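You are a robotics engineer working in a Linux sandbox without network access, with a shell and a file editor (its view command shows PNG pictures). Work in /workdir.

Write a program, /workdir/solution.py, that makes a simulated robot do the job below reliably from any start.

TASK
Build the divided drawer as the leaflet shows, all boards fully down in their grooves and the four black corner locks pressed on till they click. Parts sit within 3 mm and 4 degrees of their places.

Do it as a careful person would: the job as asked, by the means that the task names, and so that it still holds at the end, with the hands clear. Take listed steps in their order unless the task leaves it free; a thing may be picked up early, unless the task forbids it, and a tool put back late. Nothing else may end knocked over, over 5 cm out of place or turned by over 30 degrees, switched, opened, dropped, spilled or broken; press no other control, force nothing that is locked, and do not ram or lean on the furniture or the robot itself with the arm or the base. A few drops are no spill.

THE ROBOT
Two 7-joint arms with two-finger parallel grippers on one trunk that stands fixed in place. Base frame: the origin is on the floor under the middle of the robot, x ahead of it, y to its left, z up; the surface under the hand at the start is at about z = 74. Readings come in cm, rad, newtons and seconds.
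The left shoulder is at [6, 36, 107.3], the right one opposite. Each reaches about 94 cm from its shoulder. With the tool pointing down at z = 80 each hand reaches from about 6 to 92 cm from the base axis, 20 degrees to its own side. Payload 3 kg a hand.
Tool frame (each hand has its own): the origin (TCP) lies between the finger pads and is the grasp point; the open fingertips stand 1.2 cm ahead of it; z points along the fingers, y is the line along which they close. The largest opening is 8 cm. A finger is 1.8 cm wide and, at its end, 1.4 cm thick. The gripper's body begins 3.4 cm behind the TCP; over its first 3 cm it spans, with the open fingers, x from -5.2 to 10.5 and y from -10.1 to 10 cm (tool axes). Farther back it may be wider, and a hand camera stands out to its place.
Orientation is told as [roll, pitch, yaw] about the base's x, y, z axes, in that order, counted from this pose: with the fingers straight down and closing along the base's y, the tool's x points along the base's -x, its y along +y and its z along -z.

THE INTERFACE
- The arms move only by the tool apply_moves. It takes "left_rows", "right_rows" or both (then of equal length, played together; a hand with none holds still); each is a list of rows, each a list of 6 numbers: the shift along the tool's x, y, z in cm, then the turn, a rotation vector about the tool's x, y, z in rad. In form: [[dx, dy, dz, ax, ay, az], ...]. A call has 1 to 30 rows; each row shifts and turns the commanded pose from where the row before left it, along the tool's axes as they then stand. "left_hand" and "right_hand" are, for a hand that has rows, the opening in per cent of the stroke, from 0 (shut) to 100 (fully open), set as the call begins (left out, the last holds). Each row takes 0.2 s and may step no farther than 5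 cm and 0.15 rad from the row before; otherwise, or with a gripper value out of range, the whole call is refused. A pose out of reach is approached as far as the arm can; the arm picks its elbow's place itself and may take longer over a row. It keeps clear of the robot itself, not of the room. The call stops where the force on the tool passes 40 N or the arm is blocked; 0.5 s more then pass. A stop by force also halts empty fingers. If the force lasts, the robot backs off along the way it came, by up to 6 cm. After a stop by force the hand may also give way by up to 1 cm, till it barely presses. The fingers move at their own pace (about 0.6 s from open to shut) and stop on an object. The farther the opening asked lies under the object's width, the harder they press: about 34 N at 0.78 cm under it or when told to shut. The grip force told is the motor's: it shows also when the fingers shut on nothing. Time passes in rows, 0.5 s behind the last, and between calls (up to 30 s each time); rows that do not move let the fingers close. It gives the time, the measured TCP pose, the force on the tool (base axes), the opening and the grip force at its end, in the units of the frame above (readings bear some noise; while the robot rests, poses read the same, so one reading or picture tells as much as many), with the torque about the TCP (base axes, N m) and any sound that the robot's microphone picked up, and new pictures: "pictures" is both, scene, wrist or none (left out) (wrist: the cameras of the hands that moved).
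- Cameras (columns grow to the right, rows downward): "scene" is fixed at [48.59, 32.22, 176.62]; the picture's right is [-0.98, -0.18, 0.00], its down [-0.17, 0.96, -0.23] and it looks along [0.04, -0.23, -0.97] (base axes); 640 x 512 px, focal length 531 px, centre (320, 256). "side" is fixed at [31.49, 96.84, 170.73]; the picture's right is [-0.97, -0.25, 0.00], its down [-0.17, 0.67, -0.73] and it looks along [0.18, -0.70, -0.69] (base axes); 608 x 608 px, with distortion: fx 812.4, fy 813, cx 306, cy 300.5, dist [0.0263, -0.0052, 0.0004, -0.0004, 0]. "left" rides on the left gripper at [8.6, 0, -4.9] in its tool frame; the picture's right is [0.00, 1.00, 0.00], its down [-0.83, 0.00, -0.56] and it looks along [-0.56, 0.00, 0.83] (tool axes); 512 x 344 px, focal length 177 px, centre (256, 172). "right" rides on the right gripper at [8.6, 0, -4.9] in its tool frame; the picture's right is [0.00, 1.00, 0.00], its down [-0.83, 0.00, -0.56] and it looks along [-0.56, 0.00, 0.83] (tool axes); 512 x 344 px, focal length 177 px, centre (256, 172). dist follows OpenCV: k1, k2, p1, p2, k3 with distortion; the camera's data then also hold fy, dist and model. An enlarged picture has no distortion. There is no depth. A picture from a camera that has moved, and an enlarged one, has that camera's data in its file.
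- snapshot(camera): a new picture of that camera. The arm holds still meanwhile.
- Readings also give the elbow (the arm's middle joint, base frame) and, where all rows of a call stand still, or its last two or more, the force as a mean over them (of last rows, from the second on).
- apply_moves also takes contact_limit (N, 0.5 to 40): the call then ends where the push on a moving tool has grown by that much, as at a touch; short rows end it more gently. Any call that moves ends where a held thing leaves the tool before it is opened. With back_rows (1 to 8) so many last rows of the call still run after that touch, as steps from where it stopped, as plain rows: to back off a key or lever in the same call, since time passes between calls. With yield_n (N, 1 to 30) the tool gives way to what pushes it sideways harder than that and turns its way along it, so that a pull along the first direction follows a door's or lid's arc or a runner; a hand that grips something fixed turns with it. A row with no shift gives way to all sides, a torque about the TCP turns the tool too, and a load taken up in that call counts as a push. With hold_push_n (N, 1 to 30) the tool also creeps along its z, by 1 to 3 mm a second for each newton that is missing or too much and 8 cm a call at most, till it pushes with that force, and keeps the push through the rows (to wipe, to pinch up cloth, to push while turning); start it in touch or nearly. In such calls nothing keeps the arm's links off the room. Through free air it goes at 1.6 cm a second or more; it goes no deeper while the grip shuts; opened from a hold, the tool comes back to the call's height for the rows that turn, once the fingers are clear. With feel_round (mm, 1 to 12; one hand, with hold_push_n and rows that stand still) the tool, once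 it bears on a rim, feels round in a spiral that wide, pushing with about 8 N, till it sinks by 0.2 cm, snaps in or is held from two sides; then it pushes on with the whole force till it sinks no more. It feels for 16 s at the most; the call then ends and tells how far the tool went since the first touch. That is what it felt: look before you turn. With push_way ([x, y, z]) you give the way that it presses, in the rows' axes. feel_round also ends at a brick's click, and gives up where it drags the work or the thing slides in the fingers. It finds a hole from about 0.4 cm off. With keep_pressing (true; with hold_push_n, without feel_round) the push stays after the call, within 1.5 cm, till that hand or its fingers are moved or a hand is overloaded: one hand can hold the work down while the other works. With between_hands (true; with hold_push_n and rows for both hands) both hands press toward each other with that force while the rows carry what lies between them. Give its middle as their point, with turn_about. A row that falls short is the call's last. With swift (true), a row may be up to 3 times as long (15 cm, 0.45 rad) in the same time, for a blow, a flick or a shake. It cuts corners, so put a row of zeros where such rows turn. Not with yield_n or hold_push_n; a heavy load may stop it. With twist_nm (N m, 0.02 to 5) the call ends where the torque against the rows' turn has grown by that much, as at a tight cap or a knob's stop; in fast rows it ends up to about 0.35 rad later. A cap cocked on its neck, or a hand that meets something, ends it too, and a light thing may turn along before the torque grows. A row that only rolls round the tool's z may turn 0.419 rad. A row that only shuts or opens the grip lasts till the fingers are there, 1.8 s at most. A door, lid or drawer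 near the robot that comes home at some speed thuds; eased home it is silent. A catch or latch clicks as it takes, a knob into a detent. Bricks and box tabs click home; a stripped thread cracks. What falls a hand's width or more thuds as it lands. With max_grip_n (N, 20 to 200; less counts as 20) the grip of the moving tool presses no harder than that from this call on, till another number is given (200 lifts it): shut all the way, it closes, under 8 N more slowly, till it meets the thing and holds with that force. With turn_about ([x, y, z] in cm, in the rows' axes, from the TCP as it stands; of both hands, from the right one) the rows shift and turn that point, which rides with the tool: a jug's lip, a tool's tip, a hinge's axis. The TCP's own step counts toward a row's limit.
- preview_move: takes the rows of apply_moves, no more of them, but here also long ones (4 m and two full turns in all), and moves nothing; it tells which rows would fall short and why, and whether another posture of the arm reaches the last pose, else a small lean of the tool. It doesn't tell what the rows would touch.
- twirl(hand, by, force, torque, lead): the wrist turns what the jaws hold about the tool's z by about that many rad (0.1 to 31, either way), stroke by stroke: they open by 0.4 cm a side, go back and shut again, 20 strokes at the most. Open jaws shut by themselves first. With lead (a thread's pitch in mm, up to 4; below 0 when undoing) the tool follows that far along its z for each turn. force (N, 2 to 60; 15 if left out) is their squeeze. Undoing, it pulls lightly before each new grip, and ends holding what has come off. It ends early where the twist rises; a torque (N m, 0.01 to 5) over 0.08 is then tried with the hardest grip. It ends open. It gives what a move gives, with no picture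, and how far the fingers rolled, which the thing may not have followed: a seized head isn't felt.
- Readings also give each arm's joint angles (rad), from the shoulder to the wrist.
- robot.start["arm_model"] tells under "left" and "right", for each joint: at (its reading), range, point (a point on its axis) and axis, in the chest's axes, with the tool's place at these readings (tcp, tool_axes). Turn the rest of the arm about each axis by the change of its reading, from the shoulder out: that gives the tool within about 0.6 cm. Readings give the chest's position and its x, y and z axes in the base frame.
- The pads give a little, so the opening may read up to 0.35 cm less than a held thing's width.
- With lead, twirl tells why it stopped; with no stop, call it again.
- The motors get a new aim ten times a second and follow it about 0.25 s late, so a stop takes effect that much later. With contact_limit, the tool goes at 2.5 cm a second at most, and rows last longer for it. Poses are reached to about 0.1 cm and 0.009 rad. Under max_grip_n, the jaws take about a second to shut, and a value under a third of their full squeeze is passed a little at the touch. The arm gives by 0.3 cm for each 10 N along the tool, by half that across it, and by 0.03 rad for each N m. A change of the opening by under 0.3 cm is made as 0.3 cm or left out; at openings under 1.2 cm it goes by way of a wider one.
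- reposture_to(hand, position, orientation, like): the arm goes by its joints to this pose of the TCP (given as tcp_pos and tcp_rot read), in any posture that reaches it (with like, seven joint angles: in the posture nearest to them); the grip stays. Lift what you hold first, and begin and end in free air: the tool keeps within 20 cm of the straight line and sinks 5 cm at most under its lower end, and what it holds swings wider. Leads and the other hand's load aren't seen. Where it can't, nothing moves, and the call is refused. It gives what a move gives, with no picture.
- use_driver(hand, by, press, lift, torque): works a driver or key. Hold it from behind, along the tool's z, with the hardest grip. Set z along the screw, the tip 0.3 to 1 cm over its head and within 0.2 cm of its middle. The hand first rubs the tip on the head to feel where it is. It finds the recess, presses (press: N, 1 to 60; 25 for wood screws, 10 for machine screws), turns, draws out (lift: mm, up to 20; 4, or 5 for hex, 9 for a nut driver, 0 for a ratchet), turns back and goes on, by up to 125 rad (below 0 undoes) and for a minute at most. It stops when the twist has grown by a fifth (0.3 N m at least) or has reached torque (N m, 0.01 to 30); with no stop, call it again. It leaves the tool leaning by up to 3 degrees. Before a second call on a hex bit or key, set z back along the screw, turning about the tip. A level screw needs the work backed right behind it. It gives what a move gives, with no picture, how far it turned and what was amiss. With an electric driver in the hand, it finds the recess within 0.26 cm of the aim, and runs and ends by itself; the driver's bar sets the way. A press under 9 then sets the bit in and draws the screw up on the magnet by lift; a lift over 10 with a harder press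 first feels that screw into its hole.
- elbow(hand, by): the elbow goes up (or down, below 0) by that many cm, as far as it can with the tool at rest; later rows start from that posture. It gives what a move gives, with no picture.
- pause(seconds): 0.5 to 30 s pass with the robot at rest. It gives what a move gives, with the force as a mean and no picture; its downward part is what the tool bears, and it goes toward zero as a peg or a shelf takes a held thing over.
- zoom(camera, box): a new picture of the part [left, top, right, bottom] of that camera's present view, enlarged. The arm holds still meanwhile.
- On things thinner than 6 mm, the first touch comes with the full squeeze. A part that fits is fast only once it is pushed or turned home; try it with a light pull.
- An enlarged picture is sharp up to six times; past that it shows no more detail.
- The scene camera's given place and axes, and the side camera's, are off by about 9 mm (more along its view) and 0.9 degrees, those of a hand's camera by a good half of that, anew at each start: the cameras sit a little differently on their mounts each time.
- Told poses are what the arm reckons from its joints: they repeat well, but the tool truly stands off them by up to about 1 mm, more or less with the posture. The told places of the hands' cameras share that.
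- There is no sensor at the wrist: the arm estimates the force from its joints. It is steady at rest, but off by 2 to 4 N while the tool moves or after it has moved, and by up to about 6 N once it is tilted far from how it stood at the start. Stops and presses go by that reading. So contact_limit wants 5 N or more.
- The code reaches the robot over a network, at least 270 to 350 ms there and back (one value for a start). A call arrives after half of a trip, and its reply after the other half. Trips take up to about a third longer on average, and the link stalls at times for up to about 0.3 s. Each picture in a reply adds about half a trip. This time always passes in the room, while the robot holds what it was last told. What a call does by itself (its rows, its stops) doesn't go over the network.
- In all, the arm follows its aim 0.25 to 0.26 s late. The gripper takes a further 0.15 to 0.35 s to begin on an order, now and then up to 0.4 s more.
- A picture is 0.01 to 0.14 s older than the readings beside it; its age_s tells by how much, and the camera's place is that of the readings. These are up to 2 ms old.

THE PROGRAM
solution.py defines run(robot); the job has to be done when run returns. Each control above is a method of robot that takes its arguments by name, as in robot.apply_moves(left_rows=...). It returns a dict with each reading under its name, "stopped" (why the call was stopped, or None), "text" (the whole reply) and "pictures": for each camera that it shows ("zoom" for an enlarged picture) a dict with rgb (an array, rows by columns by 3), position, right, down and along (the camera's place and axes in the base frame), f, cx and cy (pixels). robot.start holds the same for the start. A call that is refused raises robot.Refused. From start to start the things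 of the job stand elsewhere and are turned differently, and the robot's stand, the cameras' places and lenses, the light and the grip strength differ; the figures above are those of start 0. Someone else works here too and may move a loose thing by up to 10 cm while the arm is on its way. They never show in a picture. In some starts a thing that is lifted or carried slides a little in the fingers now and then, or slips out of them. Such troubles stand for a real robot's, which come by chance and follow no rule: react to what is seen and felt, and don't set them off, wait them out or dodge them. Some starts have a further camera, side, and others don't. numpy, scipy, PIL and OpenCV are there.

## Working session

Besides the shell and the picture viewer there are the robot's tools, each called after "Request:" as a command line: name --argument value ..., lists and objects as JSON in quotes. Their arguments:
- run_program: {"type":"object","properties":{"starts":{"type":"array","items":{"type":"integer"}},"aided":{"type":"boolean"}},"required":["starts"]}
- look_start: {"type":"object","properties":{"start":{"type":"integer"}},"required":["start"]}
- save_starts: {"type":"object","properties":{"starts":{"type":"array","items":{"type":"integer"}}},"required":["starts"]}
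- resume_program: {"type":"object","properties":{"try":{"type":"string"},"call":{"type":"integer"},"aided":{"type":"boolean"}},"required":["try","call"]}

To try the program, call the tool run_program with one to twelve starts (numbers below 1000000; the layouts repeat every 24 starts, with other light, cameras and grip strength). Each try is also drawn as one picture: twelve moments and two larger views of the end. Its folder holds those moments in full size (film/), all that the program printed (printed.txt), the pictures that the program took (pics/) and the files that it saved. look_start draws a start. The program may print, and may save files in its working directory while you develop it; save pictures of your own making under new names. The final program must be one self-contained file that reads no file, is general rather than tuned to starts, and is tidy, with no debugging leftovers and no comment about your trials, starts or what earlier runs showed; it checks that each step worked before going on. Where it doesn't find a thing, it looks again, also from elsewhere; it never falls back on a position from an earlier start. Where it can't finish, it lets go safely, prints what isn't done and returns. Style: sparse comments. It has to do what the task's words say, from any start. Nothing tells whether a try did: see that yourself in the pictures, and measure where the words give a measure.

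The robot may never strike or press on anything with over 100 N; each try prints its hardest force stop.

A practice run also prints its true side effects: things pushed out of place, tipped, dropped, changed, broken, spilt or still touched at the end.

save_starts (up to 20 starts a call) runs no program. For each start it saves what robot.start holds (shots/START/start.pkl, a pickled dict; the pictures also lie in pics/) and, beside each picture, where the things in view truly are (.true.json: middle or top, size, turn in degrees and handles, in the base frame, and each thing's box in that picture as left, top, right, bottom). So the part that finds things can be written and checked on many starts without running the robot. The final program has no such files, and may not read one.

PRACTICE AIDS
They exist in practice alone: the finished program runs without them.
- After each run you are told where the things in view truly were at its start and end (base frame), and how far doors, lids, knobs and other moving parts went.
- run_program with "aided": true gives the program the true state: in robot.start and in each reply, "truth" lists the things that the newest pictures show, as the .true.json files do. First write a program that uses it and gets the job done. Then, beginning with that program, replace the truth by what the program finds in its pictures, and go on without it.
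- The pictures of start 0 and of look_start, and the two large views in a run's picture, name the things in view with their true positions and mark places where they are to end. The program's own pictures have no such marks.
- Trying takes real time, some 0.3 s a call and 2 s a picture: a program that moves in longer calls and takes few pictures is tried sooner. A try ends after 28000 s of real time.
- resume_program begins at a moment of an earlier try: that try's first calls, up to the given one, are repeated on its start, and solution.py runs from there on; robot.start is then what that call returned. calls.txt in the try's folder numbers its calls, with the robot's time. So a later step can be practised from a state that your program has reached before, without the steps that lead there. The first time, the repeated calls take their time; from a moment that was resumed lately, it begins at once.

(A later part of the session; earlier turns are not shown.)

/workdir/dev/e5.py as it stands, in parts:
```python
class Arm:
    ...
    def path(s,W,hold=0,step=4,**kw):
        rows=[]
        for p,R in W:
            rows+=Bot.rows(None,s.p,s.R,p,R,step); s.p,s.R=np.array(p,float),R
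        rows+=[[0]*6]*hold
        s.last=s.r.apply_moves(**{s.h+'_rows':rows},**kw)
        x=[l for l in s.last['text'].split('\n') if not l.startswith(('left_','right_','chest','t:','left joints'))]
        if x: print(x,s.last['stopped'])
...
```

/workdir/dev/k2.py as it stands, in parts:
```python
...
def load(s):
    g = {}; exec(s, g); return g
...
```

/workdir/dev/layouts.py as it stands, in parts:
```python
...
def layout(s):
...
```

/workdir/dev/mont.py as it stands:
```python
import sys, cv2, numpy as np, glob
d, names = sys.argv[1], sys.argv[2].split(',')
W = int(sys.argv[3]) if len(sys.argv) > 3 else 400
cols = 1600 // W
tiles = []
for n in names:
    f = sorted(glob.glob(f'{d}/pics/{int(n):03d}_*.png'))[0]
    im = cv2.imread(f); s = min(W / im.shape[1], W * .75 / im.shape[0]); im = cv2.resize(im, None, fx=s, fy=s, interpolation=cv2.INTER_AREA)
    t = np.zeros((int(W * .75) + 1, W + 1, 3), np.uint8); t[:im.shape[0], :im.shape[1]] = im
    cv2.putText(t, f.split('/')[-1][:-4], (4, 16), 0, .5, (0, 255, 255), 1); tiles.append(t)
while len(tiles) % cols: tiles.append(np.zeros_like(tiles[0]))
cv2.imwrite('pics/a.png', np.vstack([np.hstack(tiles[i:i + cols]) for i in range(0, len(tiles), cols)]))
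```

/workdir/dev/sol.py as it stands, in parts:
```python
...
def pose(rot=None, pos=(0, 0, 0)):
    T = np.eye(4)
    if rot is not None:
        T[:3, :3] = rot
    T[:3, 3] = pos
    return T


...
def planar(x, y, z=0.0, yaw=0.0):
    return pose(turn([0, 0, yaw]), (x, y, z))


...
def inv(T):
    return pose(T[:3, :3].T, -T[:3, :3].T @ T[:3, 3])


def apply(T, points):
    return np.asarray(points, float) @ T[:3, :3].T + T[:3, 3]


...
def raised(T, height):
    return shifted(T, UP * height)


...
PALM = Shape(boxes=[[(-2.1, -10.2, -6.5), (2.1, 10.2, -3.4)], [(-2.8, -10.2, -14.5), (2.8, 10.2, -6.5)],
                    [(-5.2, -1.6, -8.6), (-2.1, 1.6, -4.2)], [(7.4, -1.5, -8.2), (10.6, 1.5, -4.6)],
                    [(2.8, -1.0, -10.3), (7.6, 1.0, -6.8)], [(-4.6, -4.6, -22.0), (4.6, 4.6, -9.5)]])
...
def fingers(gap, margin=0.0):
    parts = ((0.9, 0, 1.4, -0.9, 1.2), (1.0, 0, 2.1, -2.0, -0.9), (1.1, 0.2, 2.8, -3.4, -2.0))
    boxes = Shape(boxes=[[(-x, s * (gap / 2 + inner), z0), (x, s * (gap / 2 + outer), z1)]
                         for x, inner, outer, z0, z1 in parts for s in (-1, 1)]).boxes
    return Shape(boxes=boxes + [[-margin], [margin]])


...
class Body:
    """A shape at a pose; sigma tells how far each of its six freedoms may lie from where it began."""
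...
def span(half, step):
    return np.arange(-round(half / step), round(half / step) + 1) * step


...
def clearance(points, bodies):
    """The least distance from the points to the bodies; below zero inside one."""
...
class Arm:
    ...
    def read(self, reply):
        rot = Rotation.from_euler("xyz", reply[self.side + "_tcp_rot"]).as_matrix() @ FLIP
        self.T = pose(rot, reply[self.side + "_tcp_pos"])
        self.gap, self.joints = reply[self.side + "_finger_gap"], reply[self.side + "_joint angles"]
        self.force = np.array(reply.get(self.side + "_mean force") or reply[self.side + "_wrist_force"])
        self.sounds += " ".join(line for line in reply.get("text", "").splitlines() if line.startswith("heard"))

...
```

```bash
cd /workdir; for d in runs/045_*; do echo == $d; cat $d/printed.txt | tail -5; grep -E "FELL|  ! |STUCK|LOST|take_lock False|PLAN lock" $d/trace.txt | sed -E 's/^\[([0-9]+) [0-9]+\]/\1/; s/ +/ /g' | cut -c1-170; done; python3 - <<'EOF'
import glob, cv2, numpy as np
fs = sorted(glob.glob('/workdir/runs/045_*/fell*.png')); t = []
for f in fs:
    im = cv2.resize(cv2.imread(f), (320, 215)); cv2.putText(im, f.split('start')[1], (3, 14), 0, .45, (0, 255, 255), 1); t.append(im)
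while len(t) % 5: t.append(np.zeros_like(t[0]))
cv2.imwrite('/workdir/pics/a.png', np.vstack([np.hstack(t[i:i+5]) for i in range(0, len(t), 5)]))
EOF
```

```text
== runs/045_start150
21 PLAN lock right (30.13,-40.26,74.00,0.00) grasp (30.43,-40.33,75.61,168.00) tilt 0.35 stud (11.8, 14.05) (59.30,-16.97,81.75,-96.00) slack 5.4 20.4 cost 1.6
32 ! apply_moves None ['heard: thud'] {'right_wrist_force': [-0.1, -3.6, 1.3]}
35 FELL v 0 tilt 0.35 spot [ 29.4 -35.3 74. ] [([29.7, -35.3, 74.6], 0)]
36 PLAN lock right (29.70,-35.30,74.00,0.00) grasp (30.23,-35.47,75.66,162.00) tilt 0.55 stud (11.8, 14.05) (59.27,-16.72,81.81,-90.00) slack 8.7 18.9 cost 0.8
45 ! apply_moves None ['heard: thud'] {'right_wrist_force': [4.2, -1.8, 0.2]}
48 FELL v 1 tilt 0.55 spot [ 31.4 -39.3 74. ] [([32.3, -41.9, 74.6], 0)]
49 PLAN lock right (63.44,-65.52,74.00,0.00) grasp (63.26,-66.06,75.66,72.00) tilt 0.55 stud (11.8, 14.05) (59.27,-16.72,81.81,-90.00) slack 9.6 18.9 cost 3.9
61 ! apply_moves None ['heard: thud'] {'right_wrist_force': [1.5, 2.5, 2.3]}
64 FELL v 1 tilt 0.55 spot [ 65.4 -49.3 74. ] [([63.6, -47.7, 74.6], 0)]
65 PLAN lock right (63.60,-47.70,74.00,0.00) grasp (63.76,-47.70,75.52,180.00) tilt 0.2 stud (11.8, 14.05) (59.25,-17.12,81.67,-84.00) slack 16.7 22.9 cost 1.7
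74 ! apply_moves None ['heard: thud'] {'right_wrist_force': [1.9, -1.5, 0.3]}
77 FELL v 1 tilt 0.2 spot [ 65.4 -39.3 74. ] [([65.9, -36.1, 74.6], 0)]
78 PLAN lock right (65.90,-36.10,74.00,0.00) grasp (65.75,-36.13,75.52,-168.00) tilt -0.2 stud (11.8, -14.05) (59.12,-45.47,81.68,-144.00) slack 23.0 22.9 cost 1.4
87 ! apply_moves None ['heard: thud'] {'right_wrist_force': [-0.2, -1.3, 2.1]}
90 FELL v 0 tilt -0.2 spot [ 65.4 -41.3 74. ] [([66.0, -43.5, 75.1], 90)]
91 PLAN lock right (32.30,-41.90,74.00,0.00) grasp (32.55,-41.14,75.67,-108.00) tilt 0.72 stud (-10.8, -13.8) (36.65,-45.92,81.85,90.00) slack 6.8 11.3 cost 7.4
104 ! apply_moves None ['heard: thud, thud, thud, thud'] {'right_wrist_force': [-1.7, -3.9, -0.6]}
107 FELL v 1 tilt 0.72 spot [ 29.4 -37.3 74. ] [([31.9, -55.6, 74.6], 0)]
108 PLAN lock right (31.90,-55.60,74.00,0.00) grasp (31.75,-55.63,75.52,-168.00) tilt -0.2 stud (11.8, 14.05) (59.32,-17.43,81.67,-72.00) slack 4.5 23.2 cost 3.9
121 ! apply_moves None ['heard: thud'] {'right_wrist_force': [1.7, 0.5, 1.9]}
124 FELL v 1 tilt -0.2 spot [ 29.4 -49.3 74. ] [([29.0, -45.2, 74.6], 0)]
125 PLAN lock right (29.00,-45.20,74.00,0.00) grasp (29.29,-45.33,75.61,156.00) tilt 0.35 stud (11.8, 14.05) (59.30,-16.97,81.75,-96.00) slack 5.6 20.4 cost 2.9
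138 ! apply_moves None ['heard: thud'] {'right_wrist_force': [0.8, -0.5, 1.5]}
141 FELL v 0 tilt 0.35 spot [ 29.4 -49.3 74. ] [([29.5, -49.4, 74.6], 0)]
142 PLAN lock right (29.50,-49.40,74.00,0.00) grasp (29.81,-49.34,75.61,-168.00) tilt 0.35 stud (-10.8, -13.8) (36.68,-45.43,81.79,96.00) slack 6.4 7.2 cost 9.6
151 ! apply_moves None ['heard: thud'] {'right_wrist_force': [1.5, -1.5, 1.1]}
154 FELL v 1 tilt 0.35 spot [ 29.4 -53.3 74. ] [([34.9, -52.9, 75.1], 90)]
== runs/045_start151
28 PLAN lock right (64.47,-29.82,74.00,0.00) grasp (64.47,-29.82,75.37,174.00) tilt 0.0 stud (-10.8, 13.8) (36.65,12.43,81.52,-102.00) slack 20.7 23.1 cost 4.2
39 ! apply_moves None ['heard: thud'] {'right_wrist_force': [0.7, 0.4, -1.0]}
42 FELL v 0 tilt 0.0 spot [ 65.5 -19.3 74. ] [([66.2, -9.1, 74.6], 0)]
43 PLAN lock right (66.20,-9.10,74.00,0.00) grasp (66.05,-9.13,75.52,-168.00) tilt -0.2 stud (-10.8, 13.8) (36.77,12.52,81.67,36.00) slack 17.2 9.8 cost 1.7
52 ! apply_moves None ['heard: thud'] {'right_wrist_force': [-0.6, 0.3, -2.2]}
55 FELL v 1 tilt -0.2 spot [ 65.5 -19.3 74. ] [([65.2, -20.8, 74.6], 0)]
56 PLAN lock right (65.20,-20.80,74.00,0.00) grasp (65.20,-20.80,75.37,174.00) tilt 0.0 stud (11.8, -14.05) (59.30,-15.38,81.53,-168.00) slack 18.4 22.0 cost 2.6
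65 ! apply_moves None ['heard: thud'] {'right_wrist_force': [0.4, 0.1, -0.8]}
68 FELL v 0 tilt 0.0 spot [ 31.5 -11.4 74. ] [([32.7, -9.7, 74.6], 180)]
69 PLAN lock right (31.75,-36.29,74.00,0.00) grasp (31.90,-36.26,75.53,-168.00) tilt 0.2 stud (11.8, 14.05) (59.21,12.87,81.69,-78.00) slack 3.4 6.1 cost 4.7
78 ! apply_moves None ['heard: thud'] {'right_wrist_force': [0.0, 0.8, -0.2]}
81 FELL v 1 tilt 0.2 spot [ 29.5 -21.4 74. ] [([29.5, -16.4, 74.6], 0)]
82 PLAN lock right (29.50,-16.40,74.00,0.00) grasp (29.80,-16.50,75.61,162.00) tilt 0.35 stud (-10.8, -13.8) (36.41,-15.05,81.75,-24.00) slack 8.4 6.0 cost 2.0
92 ! apply_moves None ['heard: thud'] {'right_wrist_force': [-0.6, -0.2, 0.3]}
95 FELL v 1 tilt 0.35 spot [ 31.5 -11.4 74. ] [([32.7, -9.7, 74.6], 180)]
96 PLAN lock left (31.27,-25.87,74.00,0.00) grasp (30.84,-25.78,75.65,-12.00) tilt 0.45 stud (11.8, -14.05) (59.04,-15.73,81.81,54.00) slack 16.6 4.5 cost 8.1
117 ! apply_moves None ['heard: thud'] {'left_wrist_force': [2.2, 0.1, 1.8]}
120 FELL v 0 tilt 0.45 spot [ 29.5 -21.4 74. ] [([33.0, -19.8, 74.6], 180)]
121 PLAN lock right (31.91,-31.42,74.00,0.00) grasp (31.91,-32.35,75.65,90.00) tilt 0.8 stud (-10.8, 13.8) (36.75,13.29,81.89,-90.00) slack 4.3 7.2 cost 19.3
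134 ! apply_moves None ['heard: thud'] {'right_wrist_force': [-0.9, -2.5, -2.8]}
137 FELL v 1 tilt 0.8 spot [ 29.6 -23.4 74. ] [([33.0, -19.8, 74.6], 180)]
== runs/045_start152
22 PLAN lock left (56.52,-14.87,74.00,0.00) grasp (56.36,-14.87,75.53,-0.00) tilt 0.2 stud (11.8, -14.05) (77.66,6.55,81.86,-102.00) slack 10.6 3.6 cost 5.8
34 ! apply_moves None ['heard: thud'] {'left_wrist_force': [-3.2, -0.1, -1.6]}
37 FELL v 1 tilt 0.2 spot [ 55.2 -10.4 74. ] [([59.1, -7.2, 75.4], 0)]
38 PLAN lock none
```

View /workdir/pics/a.png

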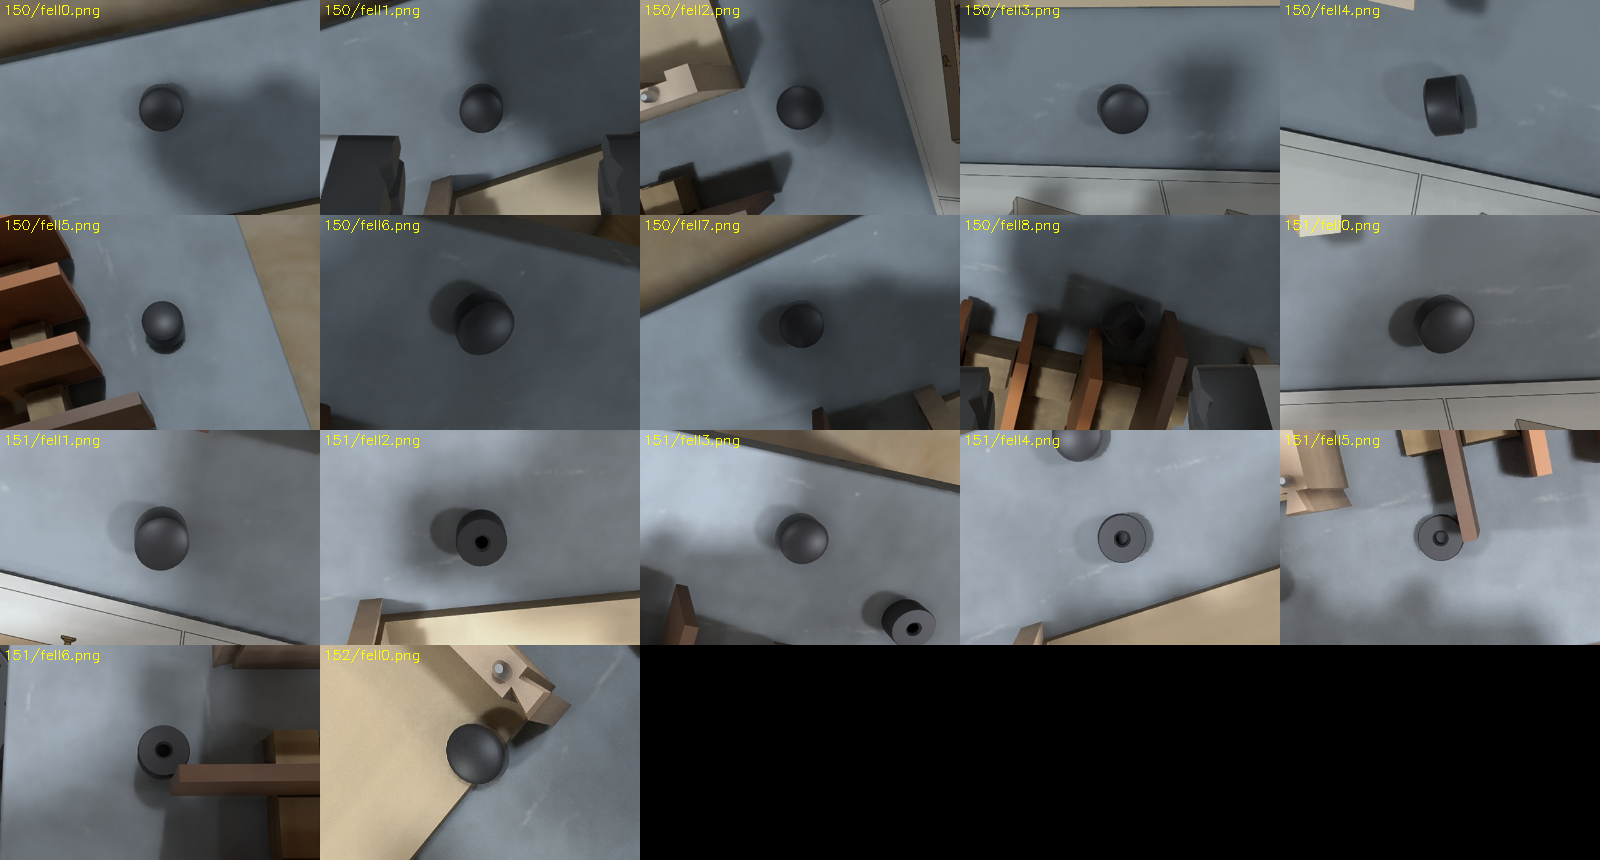

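View /workdir/runs/045_start150/film.png

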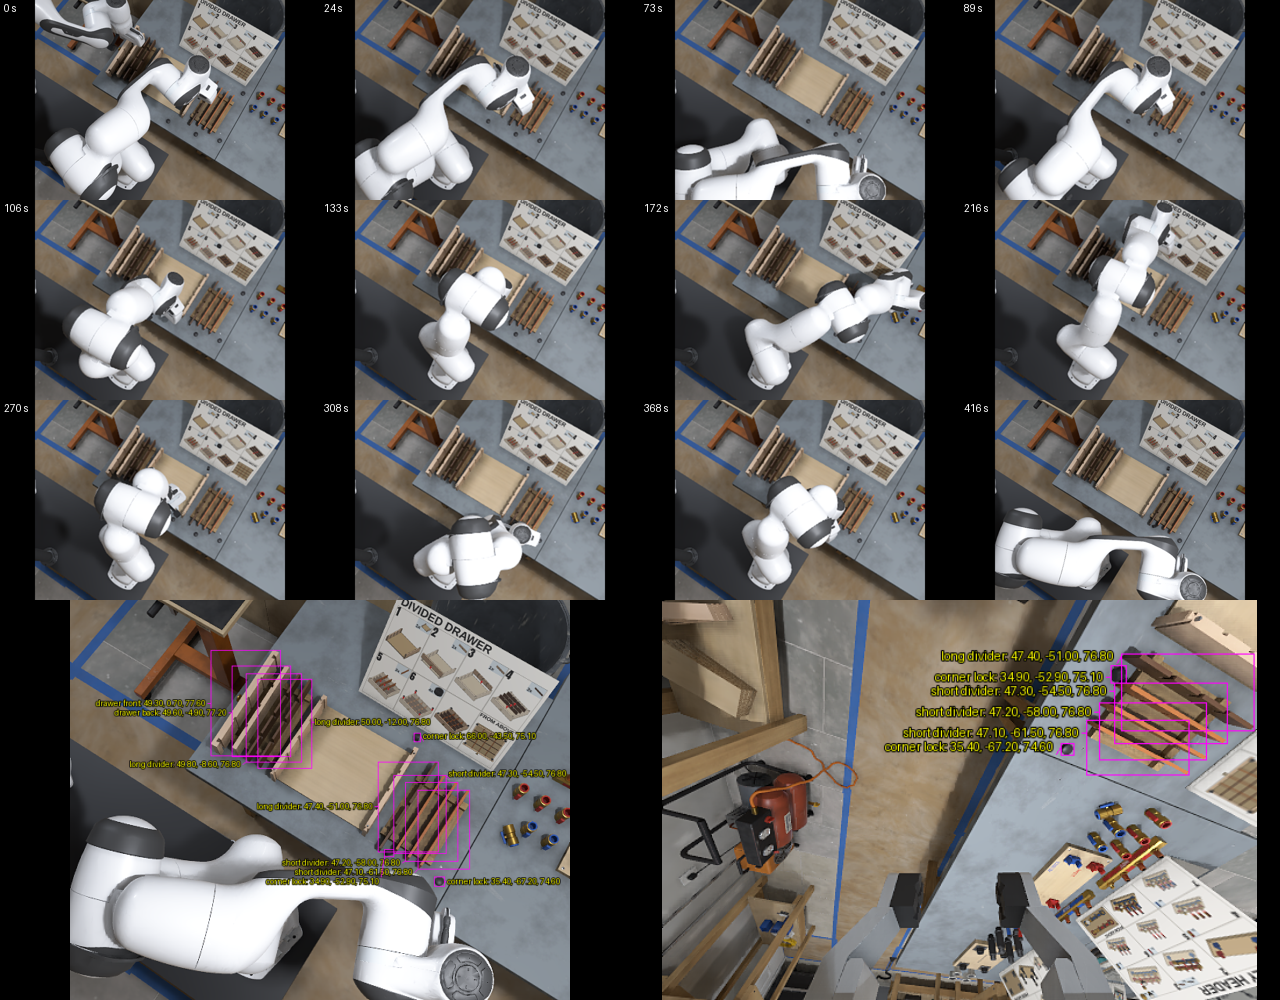

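```bash
cd /workdir; python3 - <<'EOF'
import pickle
for d in ('runs/045_start150', 'runs/045_start151'):
    log = pickle.load(open(d + '/log.pkl', 'rb')); last = {}
    for p in log:
        tr = p['truth']; tr = tr['things'] if isinstance(tr, dict) else tr or []
        s = [(t['name'][:12], tuple(t['centre']), t['tilt']) for t in tr if ('valve' in t['name'] or 'short' in t['name'])]
        new = [x for x in s if x not in last]
        for x in s: last[x] = 1
        if new: print(d[-3:], p['call'], new)
EOF
sed -n 45,66p runs/045_start150/calls.txt | tr '\n' ';'
```

```text
150 5 [('short divide', (47.3, -54.5, 76.8), 0), ('short divide', (47.2, -58.0, 76.8), 0), ('short divide', (47.1, -61.5, 76.8), 0)]
150 15 [('blue valve', (58.0, -73.5, 76.7), 0)]
150 51 [('red valve', (66.0, -73.5, 76.7), 0), ('red valve', (66.0, -79.5, 76.7), 0), ('blue valve', (58.0, -79.5, 76.7), 0)]
150 93 [('blue valve', (54.8, -76.6, 75.2), 91)]
150 114 [('blue valve', (58.2, -79.7, 76.7), 0)]
151 5 [('short divide', (46.5, -24.9, 76.8), 0), ('short divide', (46.5, -28.4, 76.8), 0), ('short divide', (46.5, -31.9, 76.8), 0)]
151 32 [('red valve', (66.0, -43.5, 76.7), 0), ('blue valve', (58.0, -43.5, 76.7), 0), ('red valve', (66.0, -49.5, 76.7), 0)]
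151 71 [('blue valve', (58.0, -49.5, 76.7), 0), ('blue valve', (58.0, -55.5, 76.7), 0)]
151 137 [('short divide', (46.9, -24.7, 76.8), 0), ('short divide', (46.9, -27.7, 76.7), 19), ('short divide', (51.0, -30.1, 76.4), 68)]
45 140.1 s apply_moves;46 142.0 s apply_moves;47 145.8 s pause;48 146.2 s snapshot;49 146.7 s zoom;50 161.7 s apply_moves;51 162.1 s snapshot;52 162.7 s zoom;53 164.8 s apply_moves;54 166.3 s apply_moves;55 167.7 s apply_moves;56 169.2 s apply_moves;57 171.7 s apply_moves;58 173.2 s apply_moves;59 174.8 s apply_moves;60 178.5 s apply_moves;61 180.6 s apply_moves;62 182.5 s apply_moves;63 186.3 s pause;64 186.7 s snapshot;65 187.3 s zoom;66 203.5 s apply_moves;
```

```bash
cd /workdir; cat > dev/k3.py <<'EOF'
import glob, pickle, numpy as np
exec(''.join(open(f).read() for f in sorted(glob.glob('src/*.py'))))
np.set_printoptions(precision=2, suppress=True)
log = pickle.load(open('runs/045_start150/log.pkl', 'rb'))
for p in log:
    if p['call'] in (15, 51) : 
        tr = p['truth']; tr = tr['things'] if isinstance(tr, dict) else tr
        print([t for t in tr if 'valve' in t['name']][:1])
    if p['call'] == 51:
        T = raised(p['tool']['right'][0], -6); print(T)
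        valve = np.array([(58 + 1.2 * np.cos(a), -73.5 + 1.2 * np.sin(a), z) for a in np.arange(12) * .52 for z in np.arange(74, 79.5, .3)])
        print('clearance to valve', clearance(valve, [Body(PALM + fingers(3.8), T)]))
print([(p['call'], p['cam']) for p in log if p['call'] < 22])
import cv2
ims = [cv2.resize(p['rgb'], (640, 480))[..., ::-1] for p in log if (p['cam'] == 'scene' and p['rgb'].shape[0] > 300 and p['call'] < 18)][-1:] + [cv2.resize(p['rgb'], (714, 480))[..., ::-1] for p in log if p['call'] == 51]
ims.insert(0, cv2.resize([p for p in log if p['cam'] == 'scene'][0]['rgb'], (640, 480))[..., ::-1])
cv2.imwrite('pics/a.png', np.hstack(ims))
EOF
python3 dev/k3.py; grep -n "spots\|fit_lock" runs/045_start150/trace.txt | head -8 | cut -c1-200
```

```text
[{'name': 'blue valve', 'centre': [58.0, -73.5, 76.7], 'size': [2.7, 3.6, 5.4], 'yaw': -90.0, 'tilt': 0, 'foot_top_z': [74.0, 79.4]}]
[{'name': 'red valve', 'centre': [66.0, -73.5, 76.7], 'size': [2.7, 3.6, 5.4], 'yaw': -90.0, 'tilt': 0, 'foot_top_z': [74.0, 79.4]}]
[[  0.26   0.95   0.16  63.22]
 [  0.81  -0.31   0.5  -66.04]
 [  0.52   0.    -0.85  75.64]
 [  0.     0.     0.     1.  ]]
clearance to valve -0.04908847443109554
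[(5, 'scene'), (9, 'right'), (11, 'right'), (13, 'right'), (15, 'right'), (17, 'scene'), (18, 'scene'), (19, 'scene'), (20, 'scene'), (21, 'scene')]
10:[17 30] spots scene [[63.2, -65.6], [29.9, -40.3], [37.2, -56.6], [36.2, -49.6], [37.4, -9.8], [31.7, -55.6], [36.9, -53.1], [58.9, -50.3], [36.9, -60.1], [35.2, -67.1]]
11:[18 31] fit_lock [ 63.2   -65.573  74.   ] 0.65 (63.44,-65.52,74.00,0.00)
13:[19 31] fit_lock [ 29.95  -40.323  74.   ] 0.61 (30.13,-40.26,74.00,0.00)
15:[20 31] fit_lock [ 37.2   -56.573  74.   ] 0.49 (36.59,-56.91,74.00,0.00)
17:[21 31] fit_lock [ 36.2   -49.573  74.   ] 0.47 (34.99,-49.75,74.00,0.00)
20:[26 41] fit_lock [ 30.127 -40.262  74.001] 0.51 (30.09,-40.27,74.00,0.00)
29:[39 51] fit_lock [ 29.7 -35.3  74. ] 0.54 (29.59,-35.25,74.01,0.00)
38:[52 62] fit_lock [ 63.438 -65.525  74.001] 0.58 (63.56,-65.53,74.01,0.00)
```

View /workdir/pics/a.png

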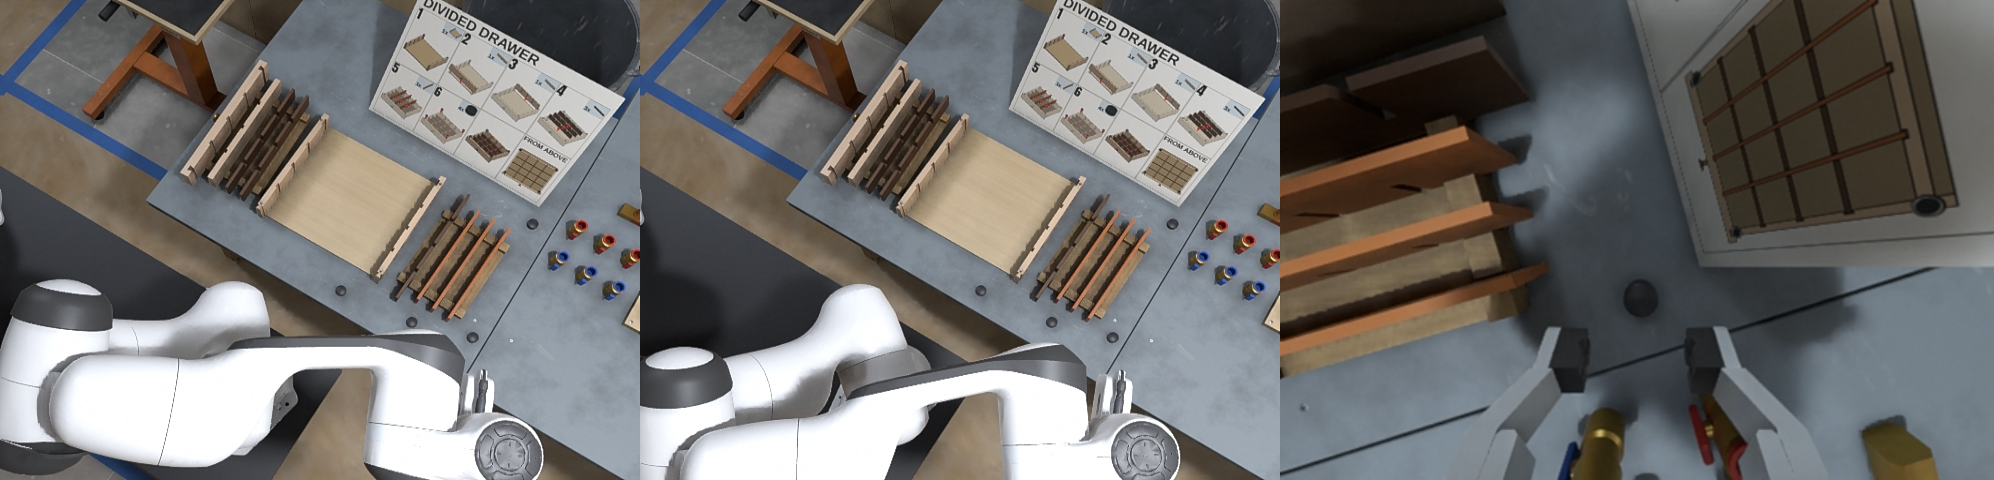

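```bash
cd /workdir; ls runs | sed 's/_start.*//' | uniq -c | tail -14 | tr '\n' ' '; cat runs/044_start305/pics/378_right.json | head -c 600; echo; cat dev/layouts.py | head -30; ls shots/5 shots/5/pics
```

```text
      6 032       8 033       6 034      12 035       3 036       4 037      12 038      12 039       1 040       1 041       4 042       4 043       8 044       3 045 {"position": [94.61, -17.58, 90.22], "right": [-0.0015, -1.0, 0.0018], "down": [-0.9988, 0.0015, 0.0479], "along": [-0.0479, -0.0017, -0.9988], "f": 176.7, "cx": 256.0, "cy": 172.0, "age_s": 0.025}
import json,glob,numpy as np
def layout(s):
    s%=24
    th={}
    for f in glob.glob(f'/workdir/shots/{s}/pics/*.true.json'):
        for t in json.load(open(f))['things']: th[(t['name'],tuple(t['centre']))]=t
    T=list(th.values())
    if s%24==12: T.append(dict(name='drawer base',centre=[73.25,3.6,77.4],yaw=-90.))
    if s%24==19: T.append(dict(name='drawer base',centre=[48.25,-1.4,77.4],yaw=-90.))
    b=[t for t in T if t['name']=='drawer base'][0]
    a=np.radians(b['yaw']+90); O=np.array(b['centre'][:2])-0.75*np.array([np.cos(a),np.sin(a)])
    return O,a,T
shots/5:
pics
start.pkl

shots/5/pics:
000_left.json
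000_left.png
000_left.true.json
000_right.json
000_right.png
000_right.true.json
000_scene.json
000_scene.png
000_scene.true.json
000_side.json
000_side.png
000_side.true.json
```

```bash
cd /workdir; cat > dev/k4.py <<'EOF'
import glob, json, sys, numpy as np
sys.path.insert(0, 'dev'); from layouts import layout
exec(''.join(open(f).read() for f in sorted(glob.glob('src/*.py'))))
np.set_printoptions(precision=1, suppress=True)
EYE = pose(np.array([[0, 1, 0], [-.83, 0, -.56], [-.56, 0, .83]]).T / 1.00125 , (8.6, 0, -4.9)); EYE[:3, 0] = (0, 1, 0)
if len(sys.argv) == 1:
    for s in range(24):
        O, a, T = layout(s); F = planar(*O, 74, a)
        print(s, [(t['name'][:7], *apply(inv(F), t['centre']).round(1).tolist()) for t in T if not any(w in t['name'] for w in ('divider', 'lock', 'drawer', 'holder', 'jack'))])
for d in sys.argv[1:]:
    s = int(d.split('start')[1]); O, a, _ = layout(s); F = planar(*O, 74, a)
    pts = apply(F, [(x + dx, y + dy, z) for x in (10.5, 18.5) for y in (-42.1, -48.1) for dx in span(1.8, .6) for dy in span(1.4, .7) for z in np.arange(0, 5.5, .6)])
    out = []
    for f in sorted(glob.glob(d + '/pics/*_left.json') + glob.glob(d + '/pics/*_right.json')):
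        j = json.load(open(f)); T = pose(np.array([j['right'], j['down'], j['along']]).T, j['position']) @ inv(EYE)
        if 81.1 < T[2, 3] < 81.9 and abs(apply(inv(F), T[:3, 3])[:2] / (13, 16)).max() > 1:
            c = clearance(pts, [Body(PALM + fingers(3.8), raised(T, -6))])
            if c < 2: out.append((round(float(c), 1), f.split('/')[-1][:3], round(float(np.arcsin(T[2, 0])), 2)))
    if out: print(d, s % 24, out)
EOF
python3 dev/k4.py | cut -c1-200 | head -24; python3 dev/k4.py runs/035_* runs/038_* runs/039_* runs/044_* runs/045_start150
```

```text
0 [('blue va', 10.5, -42.1, 2.7)]
1 [('blue va', 10.5, -42.1, 2.7)]
2 [('blue va', 10.5, -42.1, 2.7)]
3 []
4 []
5 []
6 [('blue va', 10.5, -42.1, 2.7)]
7 [('blue va', 10.5, -42.1, 2.7)]
8 [('blue va', 10.6, -42.1, 2.7)]
9 [('blue va', 10.5, -42.1, 2.7)]
10 [('blue va', 10.5, -42.1, 2.7)]
11 []
12 [('blue va', 10.5, -42.1, 2.7), ('blue va', 10.5, -48.1, 2.7)]
13 [('blue va', 10.5, -42.1, 2.7)]
14 [('blue va', 10.5, -42.1, 2.7)]
15 [('blue va', 10.5, -42.1, 2.7)]
16 []
17 []
18 [('blue va', 10.5, -42.1, 2.7)]
19 [('blue va', 10.5, -42.1, 2.7), ('red val', 18.5, -42.1, 2.7), ('blue va', 10.5, -48.1, 2.7)]
20 [('blue va', 10.5, -42.1, 2.7)]
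21 [('blue va', 10.5, -42.1, 2.7)]
22 []
23 [('blue va', 10.5, -42.1, 2.7)]
runs/035_start202 10 [(0.6, '300', 0.2)]
runs/035_start204 12 [(-0.3, '345', 0.44)]
runs/035_start211 19 [(0.8, '247', 0.2)]
runs/038_start212 20 [(1.5, '297', 0.55)]
runs/038_start214 22 [(-0.3, '350', 0.6)]
runs/038_start217 1 [(1.9, '219', 0.2)]
runs/038_start222 6 [(1.2, '296', 0.19)]
runs/039_start224 8 [(1.3, '271', 0.64)]
runs/039_start225 9 [(1.2, '262', 0.2)]
runs/039_start226 10 [(0.8, '335', 0.19)]
runs/039_start228 12 [(-0.1, '332', 0.45)]
runs/039_start229 13 [(0.8, '269', 0.19)]
runs/044_start300 12 [(-0.1, '380', 0.35), (-0.1, '423', 0.35)]
runs/044_start301 13 [(1.1, '319', 0.35)]
runs/044_start307 19 [(0.6, '347', -0.01)]
runs/045_start150 6 [(-0.5, '065', 0.55)]
```

```bash
cd /workdir; ls runs/044_start300/pics | grep png | awk -F_ '$1>=300' | tr '\n' ' '; echo; sed -n 300,429p runs/044_start300/calls.txt | awk '{printf "%s:%s:%s ", $1,$2,substr($4,1,1)}'; python3 dev/mont.py runs/044_start300 $(ls runs/044_start300/pics | grep png | grep -v zoom | awk -F_ '$1>=345{printf "%d,", $1}' | sed 's/,$//')
```

```text
300_right.png 301_zoom.png 307_right.png 309_right.png 316_right.png 318_scene.png 319_zoom.png 320_zoom.png 321_zoom.png 322_zoom.png 327_right.png 328_zoom.png 335_right.png 336_zoom.png 352_left.png 353_zoom.png 359_left.png 360_zoom.png 380_right.png 381_zoom.png 387_right.png 388_zoom.png 402_right.png 403_zoom.png 423_right.png 424_zoom.png 431_right.png 432_zoom.png 437_right.png 438_zoom.png 442_right.png 443_zoom.png 455_right.png 456_zoom.png 462_right.png 463_zoom.png 
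300:692.6:a 301:694.2:a 302:696.0:a 303:698.0:a 304:724.8:a 305:728.4:a 306:731.4:a 307:732.4:r 308:739.7:a 309:740.9:a 310:741.2:s 311:741.6:z 312:743.7:a 313:746.1:a 314:747.5:a 315:749.1:a 316:753.7:a 317:754.0:s 318:754.5:z 319:756.4:a 320:759.0:a 321:760.6:a 322:762.2:a 323:763.8:a 324:765.4:a 325:767.0:a 326:768.6:a 327:770.4:a 328:772.4:a 329:774.4:a 330:792.0:a 331:795.2:a 332:798.2:a 333:799.8:r 334:806.7:a 335:808.1:a 336:808.4:s 337:808.9:z 338:810.9:a 339:813.3:a 340:814.7:a 341:816.3:a 342:822.0:a 343:822.3:s 344:822.7:z 345:824.7:a 346:827.3:a 347:828.9:a 348:830.5:a 349:832.1:a 350:833.7:a 351:835.3:a 352:836.9:a 353:838.5:a 354:840.3:a 355:842.3:a 356:843.9:a 357:845.8:a 358:846.0:s 359:846.5:z 360:848.5:a 361:849.9:a 362:852.5:a 363:854.1:a 364:855.7:a 365:857.3:a 366:858.9:a 367:860.5:a 368:862.1:a 369:863.8:a 370:865.4:a 371:867.4:a 372:869.4:a 373:875.0:a 374:877.7:a 375:879.1:a 376:880.9:a 377:893.5:a 378:893.8:s 379:894.3:z 380:896.3:a 381:898.8:a 382:900.1:a 383:901.8:a 384:907.4:a 385:907.7:s 386:908.1:z 387:910.1:a 388:912.5:a 389:914.1:a 390:915.9:a 391:916.2:s 392:916.6:z 393:919.3:a 394:920.9:a 395:922.7:a 396:923.0:s 397:923.5:z 398:926.7:a 399:928.3:a 400:929.9:a 401:931.5:a 402:933.1:a 403:934.7:a 404:936.5:a 405:938.3:a 406:940.3:a 407:954.2:a 408:954.5:s 409:954.9:z 410:957.0:a 411:959.4:a 412:960.8:a 413:962.4:a 414:965.6:a 415:965.9:s 416:966.4:z 417:968.3:a 418:969.7:a 419:971.1:a 420:973.5:a 421:975.1:a 422:976.7:a 423:978.3:a 424:979.9:a 425:981.5:a 426:983.3:a 427:985.4:a 428:992.2:a 429:995.0:a 
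```

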